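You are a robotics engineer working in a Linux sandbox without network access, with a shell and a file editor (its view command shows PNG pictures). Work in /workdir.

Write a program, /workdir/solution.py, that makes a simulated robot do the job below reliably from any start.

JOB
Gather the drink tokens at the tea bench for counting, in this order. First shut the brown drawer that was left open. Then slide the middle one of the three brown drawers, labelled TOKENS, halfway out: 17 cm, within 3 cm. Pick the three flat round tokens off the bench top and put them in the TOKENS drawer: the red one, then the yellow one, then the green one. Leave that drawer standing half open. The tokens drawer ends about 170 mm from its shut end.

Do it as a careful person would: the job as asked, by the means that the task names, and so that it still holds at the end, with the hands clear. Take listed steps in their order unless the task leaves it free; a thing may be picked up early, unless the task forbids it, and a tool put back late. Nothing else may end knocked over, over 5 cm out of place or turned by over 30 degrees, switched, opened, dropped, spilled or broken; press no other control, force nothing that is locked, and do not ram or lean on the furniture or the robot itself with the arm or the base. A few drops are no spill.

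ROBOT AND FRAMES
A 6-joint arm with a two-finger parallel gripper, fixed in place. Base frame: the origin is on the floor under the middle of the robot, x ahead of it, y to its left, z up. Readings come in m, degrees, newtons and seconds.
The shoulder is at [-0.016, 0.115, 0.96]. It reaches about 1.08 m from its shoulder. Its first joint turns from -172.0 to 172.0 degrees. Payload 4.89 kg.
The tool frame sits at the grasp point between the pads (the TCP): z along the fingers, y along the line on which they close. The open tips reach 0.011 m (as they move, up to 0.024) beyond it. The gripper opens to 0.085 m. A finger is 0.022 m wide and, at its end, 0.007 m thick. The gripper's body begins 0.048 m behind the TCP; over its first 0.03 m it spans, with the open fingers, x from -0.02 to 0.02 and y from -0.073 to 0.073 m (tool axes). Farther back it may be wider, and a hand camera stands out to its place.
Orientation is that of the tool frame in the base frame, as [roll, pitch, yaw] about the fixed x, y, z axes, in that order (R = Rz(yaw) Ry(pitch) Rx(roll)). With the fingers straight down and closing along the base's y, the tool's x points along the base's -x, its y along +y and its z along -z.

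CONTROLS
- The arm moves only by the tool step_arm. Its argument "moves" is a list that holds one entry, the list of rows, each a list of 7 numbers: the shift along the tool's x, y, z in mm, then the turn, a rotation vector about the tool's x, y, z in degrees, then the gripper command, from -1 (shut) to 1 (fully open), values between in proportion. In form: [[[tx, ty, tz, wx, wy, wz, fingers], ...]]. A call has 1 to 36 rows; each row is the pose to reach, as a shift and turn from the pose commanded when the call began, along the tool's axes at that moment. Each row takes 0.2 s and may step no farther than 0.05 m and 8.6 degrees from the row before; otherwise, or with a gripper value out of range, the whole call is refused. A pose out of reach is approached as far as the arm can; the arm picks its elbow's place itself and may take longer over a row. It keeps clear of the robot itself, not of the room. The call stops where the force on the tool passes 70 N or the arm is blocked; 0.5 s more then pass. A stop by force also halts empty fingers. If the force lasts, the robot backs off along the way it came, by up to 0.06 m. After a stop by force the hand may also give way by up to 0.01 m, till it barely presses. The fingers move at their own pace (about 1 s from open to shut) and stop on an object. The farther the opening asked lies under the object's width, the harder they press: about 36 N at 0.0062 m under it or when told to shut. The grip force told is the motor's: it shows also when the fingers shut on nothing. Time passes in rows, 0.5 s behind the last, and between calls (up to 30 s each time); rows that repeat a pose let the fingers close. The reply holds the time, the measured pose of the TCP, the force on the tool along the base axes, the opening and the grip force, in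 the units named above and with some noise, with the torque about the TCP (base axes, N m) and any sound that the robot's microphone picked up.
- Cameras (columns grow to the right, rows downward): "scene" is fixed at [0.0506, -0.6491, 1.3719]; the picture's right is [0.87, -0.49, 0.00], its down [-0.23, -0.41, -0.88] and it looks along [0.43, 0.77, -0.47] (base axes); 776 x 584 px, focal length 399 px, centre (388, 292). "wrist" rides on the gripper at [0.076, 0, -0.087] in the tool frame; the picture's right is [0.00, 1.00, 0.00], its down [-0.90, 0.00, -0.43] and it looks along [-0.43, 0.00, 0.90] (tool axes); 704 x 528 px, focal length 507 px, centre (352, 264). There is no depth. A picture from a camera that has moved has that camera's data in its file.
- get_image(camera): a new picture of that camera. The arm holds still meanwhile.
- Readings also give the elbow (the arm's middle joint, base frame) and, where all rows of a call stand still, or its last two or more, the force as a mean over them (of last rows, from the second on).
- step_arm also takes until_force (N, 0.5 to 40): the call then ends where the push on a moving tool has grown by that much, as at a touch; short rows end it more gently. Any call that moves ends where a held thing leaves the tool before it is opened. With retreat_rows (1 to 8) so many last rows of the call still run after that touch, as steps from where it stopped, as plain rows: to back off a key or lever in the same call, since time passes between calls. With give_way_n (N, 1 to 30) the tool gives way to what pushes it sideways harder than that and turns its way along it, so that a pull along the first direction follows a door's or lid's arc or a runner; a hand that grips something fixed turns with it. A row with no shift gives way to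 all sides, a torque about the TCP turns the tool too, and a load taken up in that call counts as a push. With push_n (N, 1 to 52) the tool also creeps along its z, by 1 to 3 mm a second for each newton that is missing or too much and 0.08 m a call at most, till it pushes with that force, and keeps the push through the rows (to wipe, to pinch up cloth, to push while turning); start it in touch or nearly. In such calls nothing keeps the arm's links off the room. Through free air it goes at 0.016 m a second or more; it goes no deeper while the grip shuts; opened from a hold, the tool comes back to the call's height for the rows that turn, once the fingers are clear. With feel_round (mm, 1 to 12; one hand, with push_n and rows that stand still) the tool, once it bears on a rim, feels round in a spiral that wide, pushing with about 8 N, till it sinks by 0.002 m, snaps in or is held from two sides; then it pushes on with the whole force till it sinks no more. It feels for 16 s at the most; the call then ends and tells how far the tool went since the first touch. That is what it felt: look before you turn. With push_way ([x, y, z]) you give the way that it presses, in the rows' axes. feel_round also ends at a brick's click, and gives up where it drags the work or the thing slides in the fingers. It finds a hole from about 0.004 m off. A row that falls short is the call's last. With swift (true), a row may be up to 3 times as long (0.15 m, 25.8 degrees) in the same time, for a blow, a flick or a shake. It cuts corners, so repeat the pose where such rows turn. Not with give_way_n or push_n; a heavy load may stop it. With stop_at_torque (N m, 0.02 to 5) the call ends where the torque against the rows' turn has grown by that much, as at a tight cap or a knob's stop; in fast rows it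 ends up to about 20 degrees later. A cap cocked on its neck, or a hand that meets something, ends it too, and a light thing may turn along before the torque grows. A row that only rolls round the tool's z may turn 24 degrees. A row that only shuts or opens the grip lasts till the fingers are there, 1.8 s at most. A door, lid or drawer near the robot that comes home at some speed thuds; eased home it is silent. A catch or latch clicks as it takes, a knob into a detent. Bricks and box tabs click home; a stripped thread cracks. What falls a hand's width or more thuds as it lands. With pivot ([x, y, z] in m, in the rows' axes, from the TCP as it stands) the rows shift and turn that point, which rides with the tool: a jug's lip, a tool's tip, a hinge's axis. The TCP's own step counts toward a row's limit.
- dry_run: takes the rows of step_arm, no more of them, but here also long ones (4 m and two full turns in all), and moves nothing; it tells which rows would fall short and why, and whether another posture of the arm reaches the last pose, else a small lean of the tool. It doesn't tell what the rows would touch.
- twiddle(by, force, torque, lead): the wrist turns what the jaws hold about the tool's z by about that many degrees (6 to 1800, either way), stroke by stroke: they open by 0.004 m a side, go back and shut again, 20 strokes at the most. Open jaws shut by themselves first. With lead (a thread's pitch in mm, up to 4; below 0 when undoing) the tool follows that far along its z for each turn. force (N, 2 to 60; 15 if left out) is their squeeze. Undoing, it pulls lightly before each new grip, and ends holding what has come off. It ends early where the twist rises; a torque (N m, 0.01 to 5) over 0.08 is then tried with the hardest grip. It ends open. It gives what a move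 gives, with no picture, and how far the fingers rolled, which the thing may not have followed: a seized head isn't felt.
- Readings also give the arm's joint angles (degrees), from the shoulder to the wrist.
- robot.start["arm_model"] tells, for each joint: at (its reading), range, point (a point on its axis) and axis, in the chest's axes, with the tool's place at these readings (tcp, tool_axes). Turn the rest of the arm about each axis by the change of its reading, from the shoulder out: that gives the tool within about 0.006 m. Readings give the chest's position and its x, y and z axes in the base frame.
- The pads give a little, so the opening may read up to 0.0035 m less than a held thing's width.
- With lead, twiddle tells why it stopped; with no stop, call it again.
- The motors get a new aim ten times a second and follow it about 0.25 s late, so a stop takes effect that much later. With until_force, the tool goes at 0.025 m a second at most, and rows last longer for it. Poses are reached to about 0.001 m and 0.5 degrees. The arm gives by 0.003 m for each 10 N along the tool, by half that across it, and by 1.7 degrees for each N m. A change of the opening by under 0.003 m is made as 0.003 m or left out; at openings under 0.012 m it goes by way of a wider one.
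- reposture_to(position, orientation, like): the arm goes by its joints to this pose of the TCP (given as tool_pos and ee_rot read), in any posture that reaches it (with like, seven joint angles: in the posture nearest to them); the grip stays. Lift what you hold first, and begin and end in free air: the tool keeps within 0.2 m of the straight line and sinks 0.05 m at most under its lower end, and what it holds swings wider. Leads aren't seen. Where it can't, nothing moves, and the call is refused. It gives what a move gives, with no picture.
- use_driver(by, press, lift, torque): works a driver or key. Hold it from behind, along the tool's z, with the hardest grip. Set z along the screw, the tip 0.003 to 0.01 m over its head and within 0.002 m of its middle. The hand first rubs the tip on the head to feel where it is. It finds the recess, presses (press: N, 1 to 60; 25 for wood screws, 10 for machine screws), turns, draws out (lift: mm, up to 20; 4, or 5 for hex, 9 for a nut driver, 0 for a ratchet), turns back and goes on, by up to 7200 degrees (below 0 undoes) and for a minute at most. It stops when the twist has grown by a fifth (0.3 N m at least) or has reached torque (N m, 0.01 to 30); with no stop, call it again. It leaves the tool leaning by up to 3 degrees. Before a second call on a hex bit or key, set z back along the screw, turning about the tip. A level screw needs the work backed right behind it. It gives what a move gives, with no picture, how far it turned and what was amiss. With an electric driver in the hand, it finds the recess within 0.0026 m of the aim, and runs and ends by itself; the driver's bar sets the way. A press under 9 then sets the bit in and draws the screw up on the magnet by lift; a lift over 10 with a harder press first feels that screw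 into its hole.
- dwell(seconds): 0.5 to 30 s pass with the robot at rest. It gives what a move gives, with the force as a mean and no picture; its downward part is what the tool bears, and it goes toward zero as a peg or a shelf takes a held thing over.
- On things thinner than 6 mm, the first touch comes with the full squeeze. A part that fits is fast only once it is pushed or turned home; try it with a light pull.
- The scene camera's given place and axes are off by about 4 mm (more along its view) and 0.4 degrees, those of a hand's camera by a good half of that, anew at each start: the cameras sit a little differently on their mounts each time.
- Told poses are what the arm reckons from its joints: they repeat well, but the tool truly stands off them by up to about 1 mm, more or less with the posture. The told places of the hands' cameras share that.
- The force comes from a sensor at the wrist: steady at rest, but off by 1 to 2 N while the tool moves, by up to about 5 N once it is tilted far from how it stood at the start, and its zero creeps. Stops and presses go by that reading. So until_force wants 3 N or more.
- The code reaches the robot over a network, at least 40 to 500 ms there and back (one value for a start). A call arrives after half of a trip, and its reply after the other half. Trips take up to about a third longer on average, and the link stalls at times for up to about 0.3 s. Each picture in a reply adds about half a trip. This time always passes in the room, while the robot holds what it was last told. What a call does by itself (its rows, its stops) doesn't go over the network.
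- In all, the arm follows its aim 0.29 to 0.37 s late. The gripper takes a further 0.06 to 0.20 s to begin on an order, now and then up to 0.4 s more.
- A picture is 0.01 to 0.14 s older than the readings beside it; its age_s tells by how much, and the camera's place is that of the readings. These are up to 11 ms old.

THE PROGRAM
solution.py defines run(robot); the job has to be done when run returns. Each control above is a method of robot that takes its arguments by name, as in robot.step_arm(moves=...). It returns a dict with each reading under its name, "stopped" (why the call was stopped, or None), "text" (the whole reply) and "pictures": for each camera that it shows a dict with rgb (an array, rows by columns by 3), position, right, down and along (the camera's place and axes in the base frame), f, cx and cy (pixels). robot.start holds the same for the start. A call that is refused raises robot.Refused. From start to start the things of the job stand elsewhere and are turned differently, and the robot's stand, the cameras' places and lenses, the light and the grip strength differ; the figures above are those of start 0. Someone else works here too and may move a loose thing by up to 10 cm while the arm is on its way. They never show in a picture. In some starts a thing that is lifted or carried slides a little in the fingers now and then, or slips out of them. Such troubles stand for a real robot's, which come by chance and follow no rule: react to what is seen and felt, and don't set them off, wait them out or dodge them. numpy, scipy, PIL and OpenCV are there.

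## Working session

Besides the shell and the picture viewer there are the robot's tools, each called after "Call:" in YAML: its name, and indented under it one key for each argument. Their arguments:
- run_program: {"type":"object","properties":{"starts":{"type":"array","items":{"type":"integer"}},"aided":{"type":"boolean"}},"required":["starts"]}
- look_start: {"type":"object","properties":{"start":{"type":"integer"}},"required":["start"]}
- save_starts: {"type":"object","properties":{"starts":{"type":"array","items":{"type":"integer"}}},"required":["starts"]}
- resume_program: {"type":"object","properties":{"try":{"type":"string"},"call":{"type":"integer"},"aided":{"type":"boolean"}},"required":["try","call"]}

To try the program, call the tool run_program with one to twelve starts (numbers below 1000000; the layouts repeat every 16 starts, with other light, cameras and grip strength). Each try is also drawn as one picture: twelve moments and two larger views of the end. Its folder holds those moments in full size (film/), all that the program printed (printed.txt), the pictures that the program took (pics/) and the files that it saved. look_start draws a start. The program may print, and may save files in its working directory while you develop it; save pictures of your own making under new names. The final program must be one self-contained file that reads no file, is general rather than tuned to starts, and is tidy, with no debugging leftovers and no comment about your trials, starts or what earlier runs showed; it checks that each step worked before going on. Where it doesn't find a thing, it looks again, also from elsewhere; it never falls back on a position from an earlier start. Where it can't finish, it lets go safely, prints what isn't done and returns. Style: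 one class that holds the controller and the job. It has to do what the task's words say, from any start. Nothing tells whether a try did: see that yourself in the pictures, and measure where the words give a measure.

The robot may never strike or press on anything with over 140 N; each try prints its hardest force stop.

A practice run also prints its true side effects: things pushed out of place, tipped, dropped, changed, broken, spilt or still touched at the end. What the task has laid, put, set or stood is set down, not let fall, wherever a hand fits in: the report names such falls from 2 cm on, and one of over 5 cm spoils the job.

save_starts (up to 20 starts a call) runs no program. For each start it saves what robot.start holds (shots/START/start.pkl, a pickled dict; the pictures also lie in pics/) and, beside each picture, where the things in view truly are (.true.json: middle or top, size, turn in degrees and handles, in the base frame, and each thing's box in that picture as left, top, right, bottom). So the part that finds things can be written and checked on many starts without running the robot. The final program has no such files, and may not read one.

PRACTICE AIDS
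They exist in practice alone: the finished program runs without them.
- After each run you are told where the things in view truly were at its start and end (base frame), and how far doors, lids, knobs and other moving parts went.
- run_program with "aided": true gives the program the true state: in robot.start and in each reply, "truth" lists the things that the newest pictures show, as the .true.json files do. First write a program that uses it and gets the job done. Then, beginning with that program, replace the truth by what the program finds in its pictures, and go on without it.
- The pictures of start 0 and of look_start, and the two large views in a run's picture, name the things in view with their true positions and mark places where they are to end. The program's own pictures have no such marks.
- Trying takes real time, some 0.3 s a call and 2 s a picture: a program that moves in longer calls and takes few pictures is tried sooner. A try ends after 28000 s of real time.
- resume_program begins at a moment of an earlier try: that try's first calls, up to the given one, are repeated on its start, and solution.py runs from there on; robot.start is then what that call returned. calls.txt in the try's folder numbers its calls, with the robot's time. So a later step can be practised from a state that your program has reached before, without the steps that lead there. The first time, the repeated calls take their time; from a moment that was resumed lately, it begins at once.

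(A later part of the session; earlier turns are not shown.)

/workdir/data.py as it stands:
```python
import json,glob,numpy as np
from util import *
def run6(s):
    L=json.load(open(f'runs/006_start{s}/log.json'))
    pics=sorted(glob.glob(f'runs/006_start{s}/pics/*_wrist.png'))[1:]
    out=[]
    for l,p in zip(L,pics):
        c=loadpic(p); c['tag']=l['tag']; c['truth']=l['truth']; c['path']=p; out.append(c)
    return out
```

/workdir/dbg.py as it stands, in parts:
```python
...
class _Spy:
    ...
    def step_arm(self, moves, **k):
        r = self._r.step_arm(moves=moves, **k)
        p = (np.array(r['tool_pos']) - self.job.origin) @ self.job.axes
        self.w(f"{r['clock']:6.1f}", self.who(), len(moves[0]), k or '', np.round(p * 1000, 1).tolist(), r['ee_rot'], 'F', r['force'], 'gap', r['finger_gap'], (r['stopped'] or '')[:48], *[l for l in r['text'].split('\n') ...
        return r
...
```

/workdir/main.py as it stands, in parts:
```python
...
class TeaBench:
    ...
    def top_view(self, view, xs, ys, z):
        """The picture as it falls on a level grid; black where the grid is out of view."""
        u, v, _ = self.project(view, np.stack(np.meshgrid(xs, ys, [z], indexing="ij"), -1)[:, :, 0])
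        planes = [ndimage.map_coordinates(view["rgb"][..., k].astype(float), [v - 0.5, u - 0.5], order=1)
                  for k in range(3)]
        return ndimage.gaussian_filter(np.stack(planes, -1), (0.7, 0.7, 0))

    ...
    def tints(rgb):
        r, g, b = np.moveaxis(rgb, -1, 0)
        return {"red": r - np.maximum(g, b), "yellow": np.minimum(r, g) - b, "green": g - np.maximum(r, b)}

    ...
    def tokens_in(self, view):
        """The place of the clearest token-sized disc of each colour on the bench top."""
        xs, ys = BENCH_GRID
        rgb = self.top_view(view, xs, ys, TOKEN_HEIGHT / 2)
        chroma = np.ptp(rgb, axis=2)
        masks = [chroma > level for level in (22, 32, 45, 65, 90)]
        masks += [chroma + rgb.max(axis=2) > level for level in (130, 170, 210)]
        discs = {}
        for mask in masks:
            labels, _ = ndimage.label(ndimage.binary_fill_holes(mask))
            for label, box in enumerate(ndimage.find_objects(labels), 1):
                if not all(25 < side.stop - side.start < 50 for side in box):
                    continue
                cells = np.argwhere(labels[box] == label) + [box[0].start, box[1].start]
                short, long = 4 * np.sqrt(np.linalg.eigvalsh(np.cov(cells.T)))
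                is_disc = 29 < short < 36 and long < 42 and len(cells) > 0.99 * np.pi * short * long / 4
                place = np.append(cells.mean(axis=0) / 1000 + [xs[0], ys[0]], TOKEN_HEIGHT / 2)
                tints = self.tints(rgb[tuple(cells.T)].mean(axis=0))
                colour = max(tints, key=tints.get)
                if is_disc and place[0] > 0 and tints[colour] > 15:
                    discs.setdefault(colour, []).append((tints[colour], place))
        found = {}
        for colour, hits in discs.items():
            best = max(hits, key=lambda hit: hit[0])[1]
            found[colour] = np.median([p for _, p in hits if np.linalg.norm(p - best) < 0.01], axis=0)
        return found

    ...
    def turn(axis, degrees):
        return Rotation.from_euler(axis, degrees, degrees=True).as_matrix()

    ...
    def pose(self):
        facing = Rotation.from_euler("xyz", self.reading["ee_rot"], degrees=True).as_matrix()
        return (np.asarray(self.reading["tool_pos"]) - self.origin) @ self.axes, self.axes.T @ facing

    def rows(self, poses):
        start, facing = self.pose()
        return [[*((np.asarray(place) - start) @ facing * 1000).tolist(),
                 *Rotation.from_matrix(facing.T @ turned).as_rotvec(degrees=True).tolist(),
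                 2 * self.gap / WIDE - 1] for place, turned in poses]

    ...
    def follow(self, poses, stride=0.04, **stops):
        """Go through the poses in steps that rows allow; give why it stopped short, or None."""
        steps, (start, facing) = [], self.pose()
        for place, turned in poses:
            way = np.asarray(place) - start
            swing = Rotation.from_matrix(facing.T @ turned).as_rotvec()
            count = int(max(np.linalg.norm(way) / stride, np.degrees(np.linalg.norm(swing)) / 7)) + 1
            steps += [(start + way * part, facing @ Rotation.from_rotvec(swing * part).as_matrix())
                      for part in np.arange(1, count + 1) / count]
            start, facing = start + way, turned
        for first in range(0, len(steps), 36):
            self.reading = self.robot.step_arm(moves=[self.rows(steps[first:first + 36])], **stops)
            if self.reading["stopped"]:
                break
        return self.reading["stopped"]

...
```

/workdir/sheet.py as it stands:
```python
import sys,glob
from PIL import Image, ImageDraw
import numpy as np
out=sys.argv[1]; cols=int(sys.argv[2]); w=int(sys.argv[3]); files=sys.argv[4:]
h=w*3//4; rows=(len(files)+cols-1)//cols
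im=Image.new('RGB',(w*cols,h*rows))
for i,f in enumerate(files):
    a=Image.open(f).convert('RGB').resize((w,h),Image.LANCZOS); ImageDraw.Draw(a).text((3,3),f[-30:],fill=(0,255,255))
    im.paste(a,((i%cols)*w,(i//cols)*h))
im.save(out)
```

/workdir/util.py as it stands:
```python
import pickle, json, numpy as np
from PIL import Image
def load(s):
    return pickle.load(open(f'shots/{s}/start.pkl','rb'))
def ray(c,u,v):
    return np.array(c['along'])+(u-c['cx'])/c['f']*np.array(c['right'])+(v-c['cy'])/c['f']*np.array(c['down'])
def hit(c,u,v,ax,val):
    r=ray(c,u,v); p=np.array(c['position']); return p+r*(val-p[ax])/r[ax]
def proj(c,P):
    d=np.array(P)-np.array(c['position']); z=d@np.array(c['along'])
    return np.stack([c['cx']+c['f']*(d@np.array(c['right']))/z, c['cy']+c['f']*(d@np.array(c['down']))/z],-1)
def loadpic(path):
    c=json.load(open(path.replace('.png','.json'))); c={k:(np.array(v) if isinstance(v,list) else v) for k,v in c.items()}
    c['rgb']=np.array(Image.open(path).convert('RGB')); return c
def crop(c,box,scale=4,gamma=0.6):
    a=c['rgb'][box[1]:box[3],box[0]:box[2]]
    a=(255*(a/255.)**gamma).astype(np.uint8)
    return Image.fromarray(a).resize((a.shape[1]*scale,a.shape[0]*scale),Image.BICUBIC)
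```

```bash
cd /workdir && cat runs/008_start2/log.txt | cut -c1-220 && ls runs/008_start2/pics
```

```text
   4.5 find_drawers 16  [369.6, 300.3, 1099.7] [-179.9, 19.8, -180.0] F [-1.3, -0.1, 0.0] gap 0.0851 
       pic find_drawers 
   7.4 find_drawers 5  [370.6, 130.0, 1099.9] [179.9, 20.2, -179.8] F [-0.5, -0.3, -0.2] gap 0.0851 
       pic find_drawers 
  10.3 find_drawers 5  [369.3, -40.2, 1100.0] [179.9, 20.0, 179.9] F [-0.5, -0.4, 0.1] gap 0.0851 
       pic find_drawers 
  13.2 find_drawers 5  [369.9, -210.7, 1100.4] [180.0, 20.0, 165.0] F [-1.0, -0.4, 0.0] gap 0.0851 
       pic find_drawers 
  16.1 find_drawers 5  [369.3, -379.2, 1099.7] [180.0, 20.0, 165.0] F [-0.7, -0.1, -0.9] gap 0.0851 
       pic find_drawers 
  22.2 approach_handle<shut_open_drawer 20  [-209.4, 452.6, -101.6] [128.1, 0.3, 90.0] F [-1.8, -0.5, 0.7] gap 0.0323 
       pic sight_handle<sight_handle<approach_handle 
         handle [-143.6, 451.3, -159.2]
  27.1 grip_handle<shut_open_drawer 8 {'until_force': 10} [-148.9, 450.6, -155.4] [127.9, -0.3, 90.0] F [-2.5, -0.5, 1.0] gap 0.0323 
  29.8 fingers<grip_handle<shut_open_drawer 6 {'give_way_n': 4} [-148.3, 450.7, -154.0] [127.8, 0.0, 90.2] F [-0.4, -0.8, 4.8] gap 0.0097 
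  32.9 slide<shut_open_drawer 11  [-21.0, 450.2, -153.9] [127.8, 0.2, 90.3] F [-4.6, -1.4, 4.2] gap 0.0097 
  36.2 shut_open_drawer 17 {'until_force': 20} [2.2, 450.4, -154.4] [128.1, 0.2, 90.3] F [-3.3, -1.6, 4.3] gap 0.0097 stopped in row 12: the force on the tool changed
  37.7 fingers<leave_handle<shut_open_drawer 1  [2.4, 450.4, -155.4] [127.8, 0.0, 90.4] F [-2.4, -0.7, 0.9] gap 0.0323 
  39.2 leave_handle<shut_open_drawer 3  [-62.5, 450.9, -104.7] [127.7, 0.0, 90.4] F [-1.9, 0.1, 0.3] gap 0.0323 
       pic sight_handle<sight_handle<shut_open_drawer 
         handle [6.7, 450.8, -159.8]
  41.7 rise<approach_handle<open_tokens_drawer 4  [-62.1, 450.4, 50.3] [127.9, 0.0, 90.4] F [-2.0, -0.9, 0.9] gap 0.0323 
  46.6 approach_handle<open_tokens_drawer 18  [-52.7, -44.6, -111.6] [123.9, -17.9, 114.4] F [-2.6, 0.6, 1.6] gap 0.0323 
       pic sight_handle<sight_handle<approach_handle 
         handle [6.8, 0.8, -160.4]
  48.6 feel_front<open_tokens_drawer 2  [-17.0, -19.2, -136.3] [124.1, -17.8, 114.9] F [-3.0, 0.7, 2.2] gap 0.0323 
  52.0 feel_front<open_tokens_drawer 19 {'until_force': 5} [3.6, -5.1, -153.8] [124.0, -17.8, 114.9] F [-3.9, 1.3, 2.5] gap 0.0319 stopped in row 13: the force on the tool changed
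  53.2 grip_handle<adjust_opening<open_tokens_drawer 1 {'until_force': 10} [4.4, -3.8, -153.5] [124.1, -18.4, 114.3] F [-2.9, 0.8, 1.8] gap 0.0323 
  55.7 fingers<grip_handle<adjust_opening 6 {'give_way_n': 4} [6.0, -4.0, -151.5] [124.4, -17.9, 114.5] F [-1.1, 0.9, 5.9] gap 0.0097 
  59.9 slide<adjust_opening<open_tokens_drawer 16  [-182.1, -2.9, -151.2] [124.3, -17.8, 114.5] F [-0.4, -0.8, 5.6] gap 0.0097 
  62.2 fingers<leave_handle<adjust_opening 1  [-182.3, -2.8, -151.2] [124.4, -17.7, 114.6] F [-2.3, 0.5, 1.9] gap 0.0323 
  63.8 leave_handle<adjust_opening<open_tokens_drawer 3  [-239.1, -43.4, -108.0] [124.4, -18.2, 114.5] F [-3.3, 0.5, 1.3] gap 0.0323 
  65.7 rise<view_drawer<view_drawer 5  [-239.3, -44.0, 59.3] [124.6, -18.2, 114.4] F [-3.1, 0.4, 1.7] gap 0.0323 
  69.5 view_drawer<view_drawer<open_tokens_drawer 14  [-79.1, -0.7, 101.1] [179.9, -9.6, 179.9] F [0.0, 0.0, 0.8] gap 0.0847 
       pic view_drawer<view_drawer<open_tokens_drawer 
         handle [-174.9, 1.9, -159.7]
         opening 0.1881 bias 0.0032206461095020955 origin [0.64, -0.2353, 0.9163] yaw 0.19 lane 0.046
  72.2 find_token<pick<stow 4  [0.1, 0.3, 209.2] [179.8, 4.5, -179.9] F [-0.1, -0.6, 0.0] gap 0.0847 
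       pic sight_token<sight_token<find_token 
         token red None None
  75.2 find_token<pick<stow 5  [-0.9, 200.1, 209.3] [-179.7, 5.2, -179.9] F [-0.3, -0.3, 0.1] gap 0.0847 
       pic sight_token<sight_token<find_token 
         token red [59.2, 217.2] [0.6985, -0.0179, 0.9183]
  77.8 find_token<pick<stow 3  [8.7, 218.5, 121.5] [179.6, 0.1, 178.9] F [-0.1, 0.0, 0.7] gap 0.0847 
       pic sight_token<sight_token<find_token 
         token red [59.3, 217.0] [0.6987, -0.018, 0.9183]
  80.3 pick<stow 3  [59.7, 216.4, 40.9] [-179.9, -0.1, 178.3] F [-0.4, -0.1, 0.4] gap 0.0519 
       pic sight_token<sight_token<pick 
         token red [58.5, 217.6] [0.6979, -0.0175, 0.9183]
  82.2 pinch<pick<stow 1  [58.8, 218.1, 32.6] [-179.9, 0.0, 178.9] F [-0.1, -0.3, 0.3] gap 0.0519 
  84.6 pinch<pick<stow 12 {'until_force': 4} [58.8, 218.2, 24.0] [-180.0, 0.0, 178.8] F [-0.1, -0.1, 0.9] gap 0.0519 stopped in row 8: the force on the tool changed 
       pic sight_token<sight_token<pinch 
         token red [58.8, 217.8] [0.6981, -0.0172, 0.9183]
  86.4 pinch<pick<stow 1  [58.6, 218.0, 22.4] [-179.9, 0.0, 178.8] F [0.0, -0.2, 0.3] gap 0.0519 
  88.2 fingers<pinch<pick 1  [59.3, 217.9, 24.0] [-180.0, 0.0, 178.9] F [-0.4, 0.8, 3.7] gap 0.0312 
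  89.7 pinch<pick<stow 3  [59.1, 218.0, 36.9] [-179.9, 0.1, 178.9] F [-0.3, -0.2, -0.8] gap 0.0312 
  92.0 carry_to_edge<stow 7  [34.4, 45.3, 38.3] [173.6, -6.2, -133.9] F [-0.1, 0.3, 0.7] gap 0.0312 
  93.8 set_down<stow 9  [-77.8, 46.2, 36.4] [173.8, -6.0, -133.5] F [0.8, -0.1, 0.3] gap 0.0 stopped in row 6: the held thing left the tool;  heard: thud
  95.0 rise<view_drawer<view_drawer 1  [-78.3, 46.4, 60.5] [173.8, -6.1, -133.5] F [-0.1, -0.2, 0.0] gap 0.0 
  97.3 view_drawer<view_drawer<stow 7  [-80.0, -0.4, 100.1] [180.0, -9.9, -180.0] F [-0.7, -0.1, 0.4] gap 0.0847 
       pic view_drawer<view_drawer<stow 
         handle [-174.9, 2.0, -162.4]
         opening 0.1882 bias 0.0032206461095020955 origin [0.64, -0.2353, 0.9191] yaw 0.19 lane 0.046
         gain 917 0.83
 100.3 find_token<pick<stow 4  [43.8, 35.8, 120.8] [-180.0, -0.1, 164.1] F [-0.3, -0.2, 0.2] gap 0.0847 
       pic sight_token<sight_token<find_token 
         token yellow [89.0, 22.1] [0.729, -0.2128, 0.9211]
 102.9 pick<stow 3  [88.9, 21.6, 41.3] [179.9, -0.1, 163.7] F [-0.1, -0.1, 0.3] gap 0.0519 
       pic sight_token<sight_token<pick 
         token yellow [88.5, 22.6] [0.7284, -0.2124, 0.9211]
 104.7 pinch<pick<stow 1  [88.6, 21.8, 32.5] [179.9, 0.0, 163.7] F [-0.3, 0.3, 0.7] gap 0.0519 
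 107.2 pinch<pick<stow 12 {'until_force': 4} [88.8, 22.0, 21.1] [179.9, 0.0, 163.7] F [-0.6, 0.0, 0.8] gap 0.0519 stopped in row 8: the force on the tool changed 
       pic sight_token<sight_token<pinch 
         token yellow [88.5, 22.8] [0.7285, -0.2122, 0.9211]
 109.0 pinch<pick<stow 1  [88.6, 22.3, 22.3] [179.9, 0.0, 163.7] F [-0.6, 0.3, 0.4] gap 0.0519 
 110.8 fingers<pinch<pick 1  [88.8, 21.8, 24.2] [180.0, 0.1, 163.7] F [-0.2, 0.2, 3.6] gap 0.0312 
 112.3 pinch<pick<stow 3  [88.6, 22.1, 36.4] [180.0, 0.1, 163.7] F [0.1, -0.1, 0.0] gap 0.0312 
 115.2 carry_to_edge<stow 10  [35.3, 46.6, 37.7] [173.8, -6.2, -133.9] F [-0.1, 0.2, 0.9] gap 0.0312 
 118.0 set_down<stow 9  [-79.4, 45.4, -49.4] [173.2, -6.4, -133.4] F [-0.4, 0.0, 0.7] gap 0.0312 
 123.3 set_down<stow 12 {'until_force': 5} [-72.9, 46.1, -157.8] [172.9, -5.1, -124.6] F [-0.3, 0.3, 0.9] gap 0.0312 
 125.4 set_down<stow 10 {'until_force': 4} [-72.7, 46.0, -165.6] [172.9, -5.1, -124.6] F [-0.1, 0.7, 2.3] gap 0.0312 stopped in row 7: the force on the tool changed 
 126.6 set_down<stow 1  [-72.6, 45.9, -164.7] [172.9, -5.1, -124.6] F [-0.1, 0.5, 0.7] gap 0.0312 
 128.1 fingers<set_down<stow 1  [-72.7, 45.9, -164.8] [172.9, -5.1, -124.6] F [-0.3, 0.7, 0.7] gap 0.0411 
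 133.7 climb_out<set_down<stow 13 {'until_force': 8} [-79.1, 45.7, -49.9] [173.2, -6.2, -132.9] F [-0.1, -0.2, 0.8] gap 0.0411 
 135.3 rise<climb_out<set_down 3  [-79.0, 45.8, 38.2] [173.2, -6.2, -132.9] F [-0.4, 0.1, 0.2] gap 0.0411 
 136.4 rise<view_drawer<view_drawer 1  [-79.1, 46.1, 59.5] [173.2, -6.2, -132.9] F [-0.5, -0.2, 0.3] gap 0.0411 
 138.7 view_drawer<view_drawer<stow 7  [-80.1, 0.1, 100.5] [-180.0, -10.0, -179.9] F [0.0, -0.4, 0.8] gap 0.0851 
       pic view_drawer<view_drawer<stow 
         handle [-175.0, 2.0, -162.2]
         opening 0.1882 bias 0.0032206461095020955 origin [0.64, -0.2353, 0.919] yaw 0.19 lane 0.104
         gain 884 0.45
 141.9 find_token<pick<stow 5  [-10.4, -113.8, 121.3] [-179.9, 0.1, 150.9] F [-0.8, 0.5, 0.5] gap 0.0851 
       pic sight_token<sight_token<find_token 
         token green [30.9, -137.5] [0.6714, -0.3727, 0.921]
 144.5 pick<stow 3  [30.4, -137.4, 40.7] [-179.9, 0.0, 151.0] F [-0.1, 0.1, 0.0] gap 0.0519 
       pic sight_token<sight_token<pick 
         token green [29.8, -136.9] [0.6703, -0.3721, 0.921]
 146.3 pinch<pick<stow 1  [30.4, -137.3, 32.9] [-179.9, 0.1, 151.0] F [0.1, -0.7, 0.8] gap 0.0519 
 148.8 pinch<pick<stow 12 {'until_force': 4} [29.8, -136.5, 21.2] [180.0, 0.0, 151.0] F [-0.3, 0.0, 1.3] gap 0.0519 stopped in row 8: the force on the tool changed 
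       pic sight_token<sight_token<pinch 
         token green None None
 150.7 rise<find_token<pick 1  [29.9, -136.7, 59.7] [-179.9, 0.1, 151.0] F [-0.3, 0.1, -0.3] gap 0.0519 
 152.3 find_token<pick<stow 2  [-13.9, -113.1, 121.6] [179.8, 0.0, 151.0] F [0.3, 0.1, 0.4] gap 0.0851 
       pic sight_token<sight_token<find_token 
         token green [30.8, -137.6] [0.6713, -0.3727, 0.921]
 154.9 pick<stow 3  [30.6, -137.9, 41.6] [179.8, -0.3, 151.0] F [0.2, 0.0, 0.1] gap 0.0519 
       pic sight_token<sight_token<pick 
         token green [29.5, -136.8] [0.6699, -0.372, 0.921]
 156.7 pinch<pick<stow 1  [29.7, -136.7, 31.9] [-179.9, 0.2, 151.0] F [-0.3, 0.1, 0.8] gap 0.0519 
 159.4 pinch<pick<stow 12 {'until_force': 4} [29.3, -136.8, 21.2] [-180.0, 0.2, 151.0] F [0.2, 0.1, 0.6] gap 0.0519 stopped in row 9: the force on the tool changed 
       pic sight_token<sight_token<pinch 
         token green None None
 161.2 rise<find_token<pick 1  [29.2, -136.1, 60.4] [-179.9, 0.3, 151.0] F [-0.4, 0.0, -0.4] gap 0.0519 
 162.9 find_token<pick<stow 2  [-13.5, -112.0, 121.3] [-179.7, 0.0, 150.5] F [0.0, 0.3, -0.1] gap 0.0851 
       pic sight_token<sight_token<find_token 
         token green [30.9, -137.8] [0.6713, -0.3729, 0.921]
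 165.4 pick<stow 3  [31.2, -137.6, 40.4] [179.8, -0.1, 151.1] F [0.0, -0.3, 0.3] gap 0.0519 
       pic sight_token<sight_token<pick 
         token green [29.4, -136.6] [0.6699, -0.3717, 0.921]
 167.3 pinch<pick<stow 1  [29.2, -136.7, 32.5] [179.8, 0.0, 151.1] F [0.0, -0.1, 0.2] gap 0.0519 
 169.8 pinch<pick<stow 12 {'until_force': 4} [29.1, -136.3, 21.1] [179.9, 0.0, 151.1] F [0.3, -0.2, 0.5] gap 0.0519 stopped in row 8: the force on the tool changed 
       pic sight_token<sight_token<pinch 
         token green [28.9, -135.9] [0.6694, -0.3711, 0.921]
 171.6 pinch<pick<stow 1  [29.0, -136.3, 22.5] [179.8, 0.0, 151.1] F [-0.4, 0.4, 0.5] gap 0.0519 
 173.3 fingers<pinch<pick 1  [29.4, -136.6, 24.2] [180.0, 0.0, 151.1] F [-0.8, 0.2, 2.8] gap 0.0317 
 174.9 pinch<pick<stow 3  [29.7, -136.3, 36.1] [179.9, 0.0, 151.1] F [-0.4, 0.2, -0.6] gap 0.0317 
 178.0 carry_to_edge<stow 11  [34.9, 104.0, 38.2] [173.5, -6.2, -133.6] F [0.2, 0.0, 0.1] gap 0.0317 
 180.8 set_down<stow 9  [-79.1, 103.5, -50.1] [173.4, -6.5, -133.3] F [-0.1, -0.2, 0.9] gap 0.0317 
 186.1 set_down<stow 12 {'until_force': 5} [-72.6, 103.9, -157.7] [172.8, -5.0, -124.6] F [0.2, 0.5, 0.9] gap 0.0317 
 188.1 set_down<stow 10 {'until_force': 4} [-72.8, 104.1, -164.0] [172.8, -5.0, -124.5] F [-0.2, 0.5, 1.6] gap 0.0317 stopped in row 6: the force on the tool changed 
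 189.2 set_down<stow 1  [-72.7, 104.1, -163.0] [172.8, -5.0, -124.6] F [-0.4, 0.3, -0.1] gap 0.0317 
 190.6 fingers<set_down<stow 1  [-72.7, 104.1, -163.0] [172.8, -5.0, -124.6] F [0.0, 0.3, 0.0] gap 0.0411 
 196.1 climb_out<set_down<stow 13 {'until_force': 8} [-78.8, 104.5, -50.3] [173.4, -6.3, -133.6] F [0.0, 0.7, 0.2] gap 0.0411 
 197.6 rise<climb_out<set_down 3  [-79.4, 104.6, 38.2] [173.4, -6.3, -133.6] F [0.3, 0.1, -0.2] gap 0.0411 
 198.8 rise<view_drawer<view_drawer 1  [-79.2, 104.6, 60.1] [173.4, -6.3, -133.6] F [0.1, 0.2, 0.3] gap 0.0411 
 201.1 view_drawer<view_drawer<stow 7  [-80.1, -1.1, 99.6] [179.8, -9.9, -179.7] F [-0.1, 0.3, -0.2] gap 0.0851 
       pic view_drawer<view_drawer<stow 
         handle [-175.1, 2.1, -163.0]
         opening 0.1883 bias 0.0032206461095020955 origin [0.64, -0.2353, 0.9189] yaw 0.19 lane 0.147
         gain 590 0.12
 203.4 rise 3  [-79.9, 0.0, 200.3] [179.9, -9.8, -179.6] F [0.1, 0.1, 0.2] gap 0.0851 
000_scene.json
000_scene.png
000_wrist.json
000_wrist.png
003_wrist.json
003_wrist.png
007_wrist.json
007_wrist.png
010_wrist.json
010_wrist.png
014_wrist.json
014_wrist.png
018_wrist.json
018_wrist.png
022_wrist.json
022_wrist.png
031_wrist.json
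031_wrist.png
036_wrist.json
036_wrist.png
050_wrist.json
050_wrist.png
054_wrist.json
054_wrist.png
057_wrist.json
057_wrist.png
061_wrist.json
061_wrist.png
064_wrist.json
064_wrist.png
068_wrist.json
068_wrist.png
078_wrist.json
078_wrist.png
082_wrist.json
082_wrist.png
085_wrist.json
085_wrist.png
089_wrist.json
089_wrist.png
106_wrist.json
106_wrist.png
110_wrist.json
110_wrist.png
113_wrist.json
113_wrist.png
116_wrist.json
116_wrist.png
121_wrist.json
121_wrist.png
124_wrist.json
124_wrist.png
128_wrist.json
128_wrist.png
132_wrist.json
132_wrist.png
135_wrist.json
135_wrist.png
139_wrist.json
139_wrist.png
156_wrist.json
156_wrist.png
```

```bash
cd /workdir && python3 sheet.py /tmp/a.png 2 700 runs/008_start2/pics/113_wrist.png runs/008_start2/pics/116_wrist.png runs/008_start2/pics/139_wrist.png runs/008_start2/pics/156_wrist.png
```

```text
(no output)
```

View /tmp/a.png

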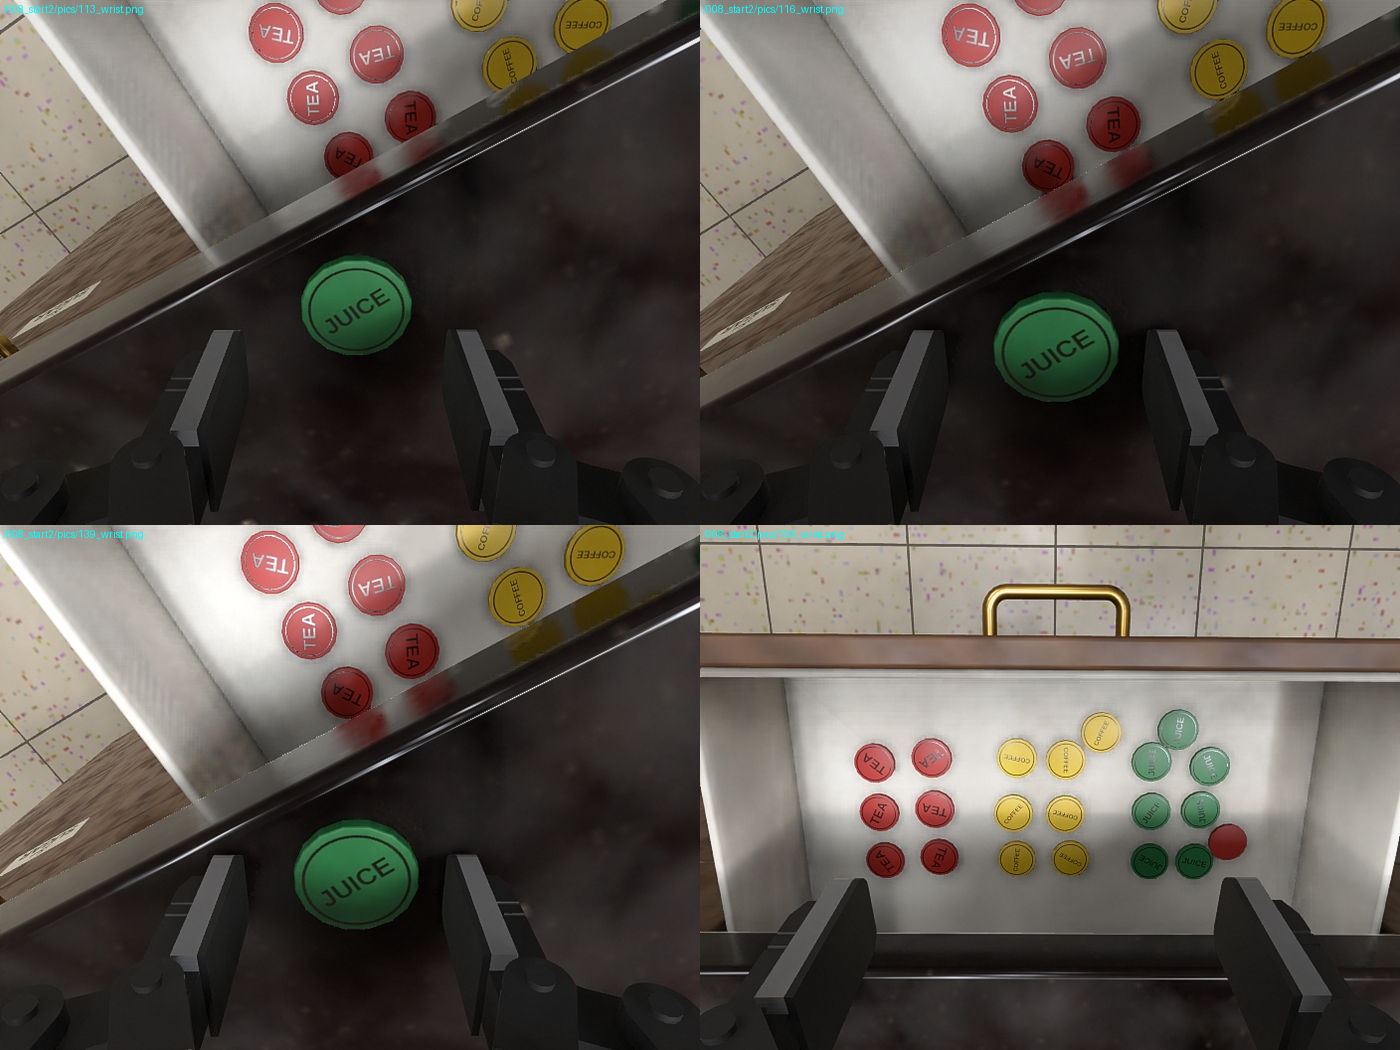

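```bash
cd /workdir && cat > /tmp/g.py <<'E'
from data import *
import main, types
from scipy import ndimage
t=main.TeaBench(types.SimpleNamespace(start={}))
t.origin=np.array([0.64,-0.2353,0.919]); t.axes=t.turn('z',0.19)
def inframe(t,c):
    v=dict(c); v['position']=c['position']-t.origin
    for n in ('position','right','down','along'): v[n]=v[n]@t.axes
    return v
for n in (64,89,113,116,128,139):
    c=inframe(t,loadpic(f'runs/008_start2/pics/{n:03d}_wrist.png'))
    xs,ys=main.BENCH_GRID
    rgb=t.top_view(c,xs,ys,0.002)
    chroma=np.ptp(rgb,axis=2)
    masks = [chroma > level for level in (22, 32, 45, 65, 90)]
    masks += [chroma + rgb.max(axis=2) > level for level in (130, 170, 210)]
    print(n)
    for k,mask in enumerate(masks):
        labels,_=ndimage.label(ndimage.binary_fill_holes(mask))
        for label,box in enumerate(ndimage.find_objects(labels),1):
            if not all(20 < side.stop - side.start < 60 for side in box): continue
            cells = np.argwhere(labels[box] == label) + [box[0].start, box[1].start]
            short, long = 4 * np.sqrt(np.linalg.eigvalsh(np.cov(cells.T)))
            print('  ',k,round(short,1),round(long,1),round(len(cells)/(np.pi*short*long/4),3),cells.mean(axis=0).round(1))
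E
PYTHONPATH=. python3 /tmp/g.py
```

```text
64
   0 33.4 35.0 0.999 [ 76.9 817.6]
   1 32.7 34.1 0.999 [ 76.9 817.6]
   2 32.2 33.4 0.999 [ 77.  817.6]
   3 30.4 30.8 0.99 [ 75.9 817.6]
   5 31.9 33.0 0.999 [ 76.8 817.6]
   6 29.9 31.0 0.861 [ 74.9 817.3]
89
   0 33.7 35.9 0.999 [108.7 622.8]
   1 33.1 35.2 0.999 [108.6 622.8]
   2 32.5 34.4 0.999 [108.6 622.8]
   3 31.7 33.6 0.997 [108.6 622.9]
   4 29.9 30.8 0.991 [107.4 623. ]
   5 25.6 35.6 0.983 [ 41.7 615.2]
   5 15.4 51.8 0.758 [ 50.6 680.2]
   5 32.2 34.1 0.999 [108.7 622.7]
   6 22.7 24.0 0.965 [ 40.7 619. ]
   6 14.0 48.7 0.674 [ 50.3 680.4]
   6 31.3 33.1 0.994 [108.4 623.1]
   7 18.3 21.4 0.935 [ 40.4 620.2]
   7 30.0 30.7 0.988 [107.5 623.1]
113
   0 30.8 32.9 0.995 [ 49.8 463.2]
   1 28.0 31.3 0.994 [ 48.7 463.4]
   2 21.8 30.3 0.814 [ 45.9 464.8]
   5 20.6 31.4 0.839 [ 45.9 465.1]
116
   0 29.4 31.4 0.986 [ 48.9 464.3]
   1 24.4 30.6 0.915 [ 47.2 465.4]
   2 18.3 27.2 0.759 [ 44.6 465.7]
128
   0 29.6 31.3 0.995 [ 48.8 464. ]
   1 23.9 30.9 0.92 [ 46.8 465.4]
   2 18.2 28.0 0.8 [ 44.6 466.2]
   5 16.5 28.2 0.859 [ 44. 466.]
139
   0 30.1 31.6 0.995 [ 49.  464.1]
   1 24.8 31.2 0.946 [ 47.2 465.3]
   2 20.2 28.9 0.85 [ 45.2 466. ]
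   5 18.7 29.1 0.867 [ 45.1 466.1]
```

```bash
cd /workdir && python3 - <<'E'
s=open('main.py').read()
s=s.replace("""        chroma = np.ptp(rgb, axis=2)
        masks = [chroma > level for level in (22, 32, 45, 65, 90)]
        masks += [chroma + rgb.max(axis=2) > level for level in (130, 170, 210)]
""","""        chroma, value = np.ptp(rgb, axis=2), rgb.max(axis=2)
        masks = [chroma > level for level in (12, 20, 32, 45, 65, 90)]
        masks += [chroma > share * (value + 15) for share in (0.2, 0.28, 0.36)]
        masks += [chroma + value > level for level in (130, 170, 210)]
""")
s=s.replace("""                tints = self.tints(rgb[tuple(cells.T)].mean(axis=0))
                colour = max(tints, key=tints.get)
                if is_disc and place[0] > 0 and tints[colour] > 15:
""","""                tints = self.tints(np.log(rgb[tuple(cells.T)].mean(axis=0) + 15))
                colour = max(tints, key=tints.get)
                if is_disc and place[0] > 0 and tints[colour] > 0.08:
""")
s=s.replace("""            self.reading = self.robot.step_arm(moves=[self.rows(steps[first:first + 36])], **stops)
            if self.reading["stopped"]:
                break
""","""            part = steps[first:first + 36]
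            self.reading = self.robot.step_arm(moves=[self.rows(part)], **stops)
            if self.reading["stopped"] or np.linalg.norm(self.pose()[0] - part[-1][0]) > 0.008:
                break
""")
open('main.py','w').write(s)
E
cat >> /tmp/g.py <<'E'
import glob
for p in sorted(glob.glob('runs/008_start2/pics/*_wrist.png'))[9:]:
    print(p[-13:], {k:np.round(v[:2]*1000,1).tolist() for k,v in t.tokens_in(inframe(t,loadpic(p))).items()})
E
PYTHONPATH=. python3 /tmp/g.py | tail -22; time PYTHONPATH=. python3 /tmp/f.py | grep -v close
```

```text
   5 18.7 29.1 0.867 [ 45.1 466.1]
050_wrist.png {}
054_wrist.png {'green': [32.2, -136.5], 'yellow': [90.1, 23.0]}
057_wrist.png {'red': [57.9, 217.0], 'yellow': [89.8, 21.9]}
061_wrist.png {'red': [57.6, 217.1]}
064_wrist.png {'red': [57.0, 217.6]}
068_wrist.png {'red': [57.0, 217.9]}
078_wrist.png {}
082_wrist.png {'yellow': [89.1, 22.2]}
085_wrist.png {'yellow': [88.6, 22.6]}
089_wrist.png {'yellow': [88.6, 22.9]}
106_wrist.png {}
110_wrist.png {'green': [30.7, -137.3]}
113_wrist.png {'green': [30.4, -136.9]}
116_wrist.png {'green': [30.2, -136.3]}
121_wrist.png {'green': [30.5, -137.5]}
124_wrist.png {'green': [30.1, -136.9]}
128_wrist.png {'green': [29.9, -136.4]}
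132_wrist.png {'green': [30.7, -137.6]}
135_wrist.png {'green': [30.3, -136.7]}
139_wrist.png {'green': [29.9, -136.3]}
156_wrist.png {}
1 7 [[6.3, -1.4, -0.8], [2.3, 3.8, 2.2], [1.0, 3.7, 3.1]] [ 0.1 -0.4  0. ]
   miss 12 near 63 447
2 7 [[5.4, -9.5, -1.4], [5.7, -6.0, -1.3], [5.8, -4.3, -0.9]] [-0.1 -0.4 -0.1]
3 8 [[7.0, -4.1, -6.5], [4.7, 1.1, -3.6], [2.6, 3.2, -1.0]] [ 0.5 -0.2 -0.2]
   miss 13 hover 262 462
4 8 [[4.3, -9.2, -1.7], [4.2, -5.4, -2.3], [3.0, -4.2, -0.9]] [ 0.5  0.1 -0. ]
5 8 [[8.3, -2.4, -7.0], [7.6, 2.5, -4.4], [5.1, 3.6, -0.9]] [-0.3 -0.5 -0.2]
6 6 [[6.1, -2.1, -6.8], [4.5, -0.2, -5.6], [1.5, 2.2, -1.2]] [-0.2 -0.2 -1.1]
   miss 12 near 122 442
7 8 [[0.3, -5.4, 1.4], [0.5, -2.5, -0.6], [-0.2, -0.8, 1.2]] [0.2 0.2 0.1]
   miss 12 near 83 453
8 8 [[3.5, -0.4, -2.8], [0.2, 3.3, -2.2], [-2.6, 2.2, -0.3]] [ 0.2 -0.9 -0. ]
   miss 12 near 145 348
real	0m18.114s
user	0m18.099s
sys	0m0.192s
```

```bash
cd /workdir && cat main.py dbg.py > solution.py
```

```text
(no output)
```

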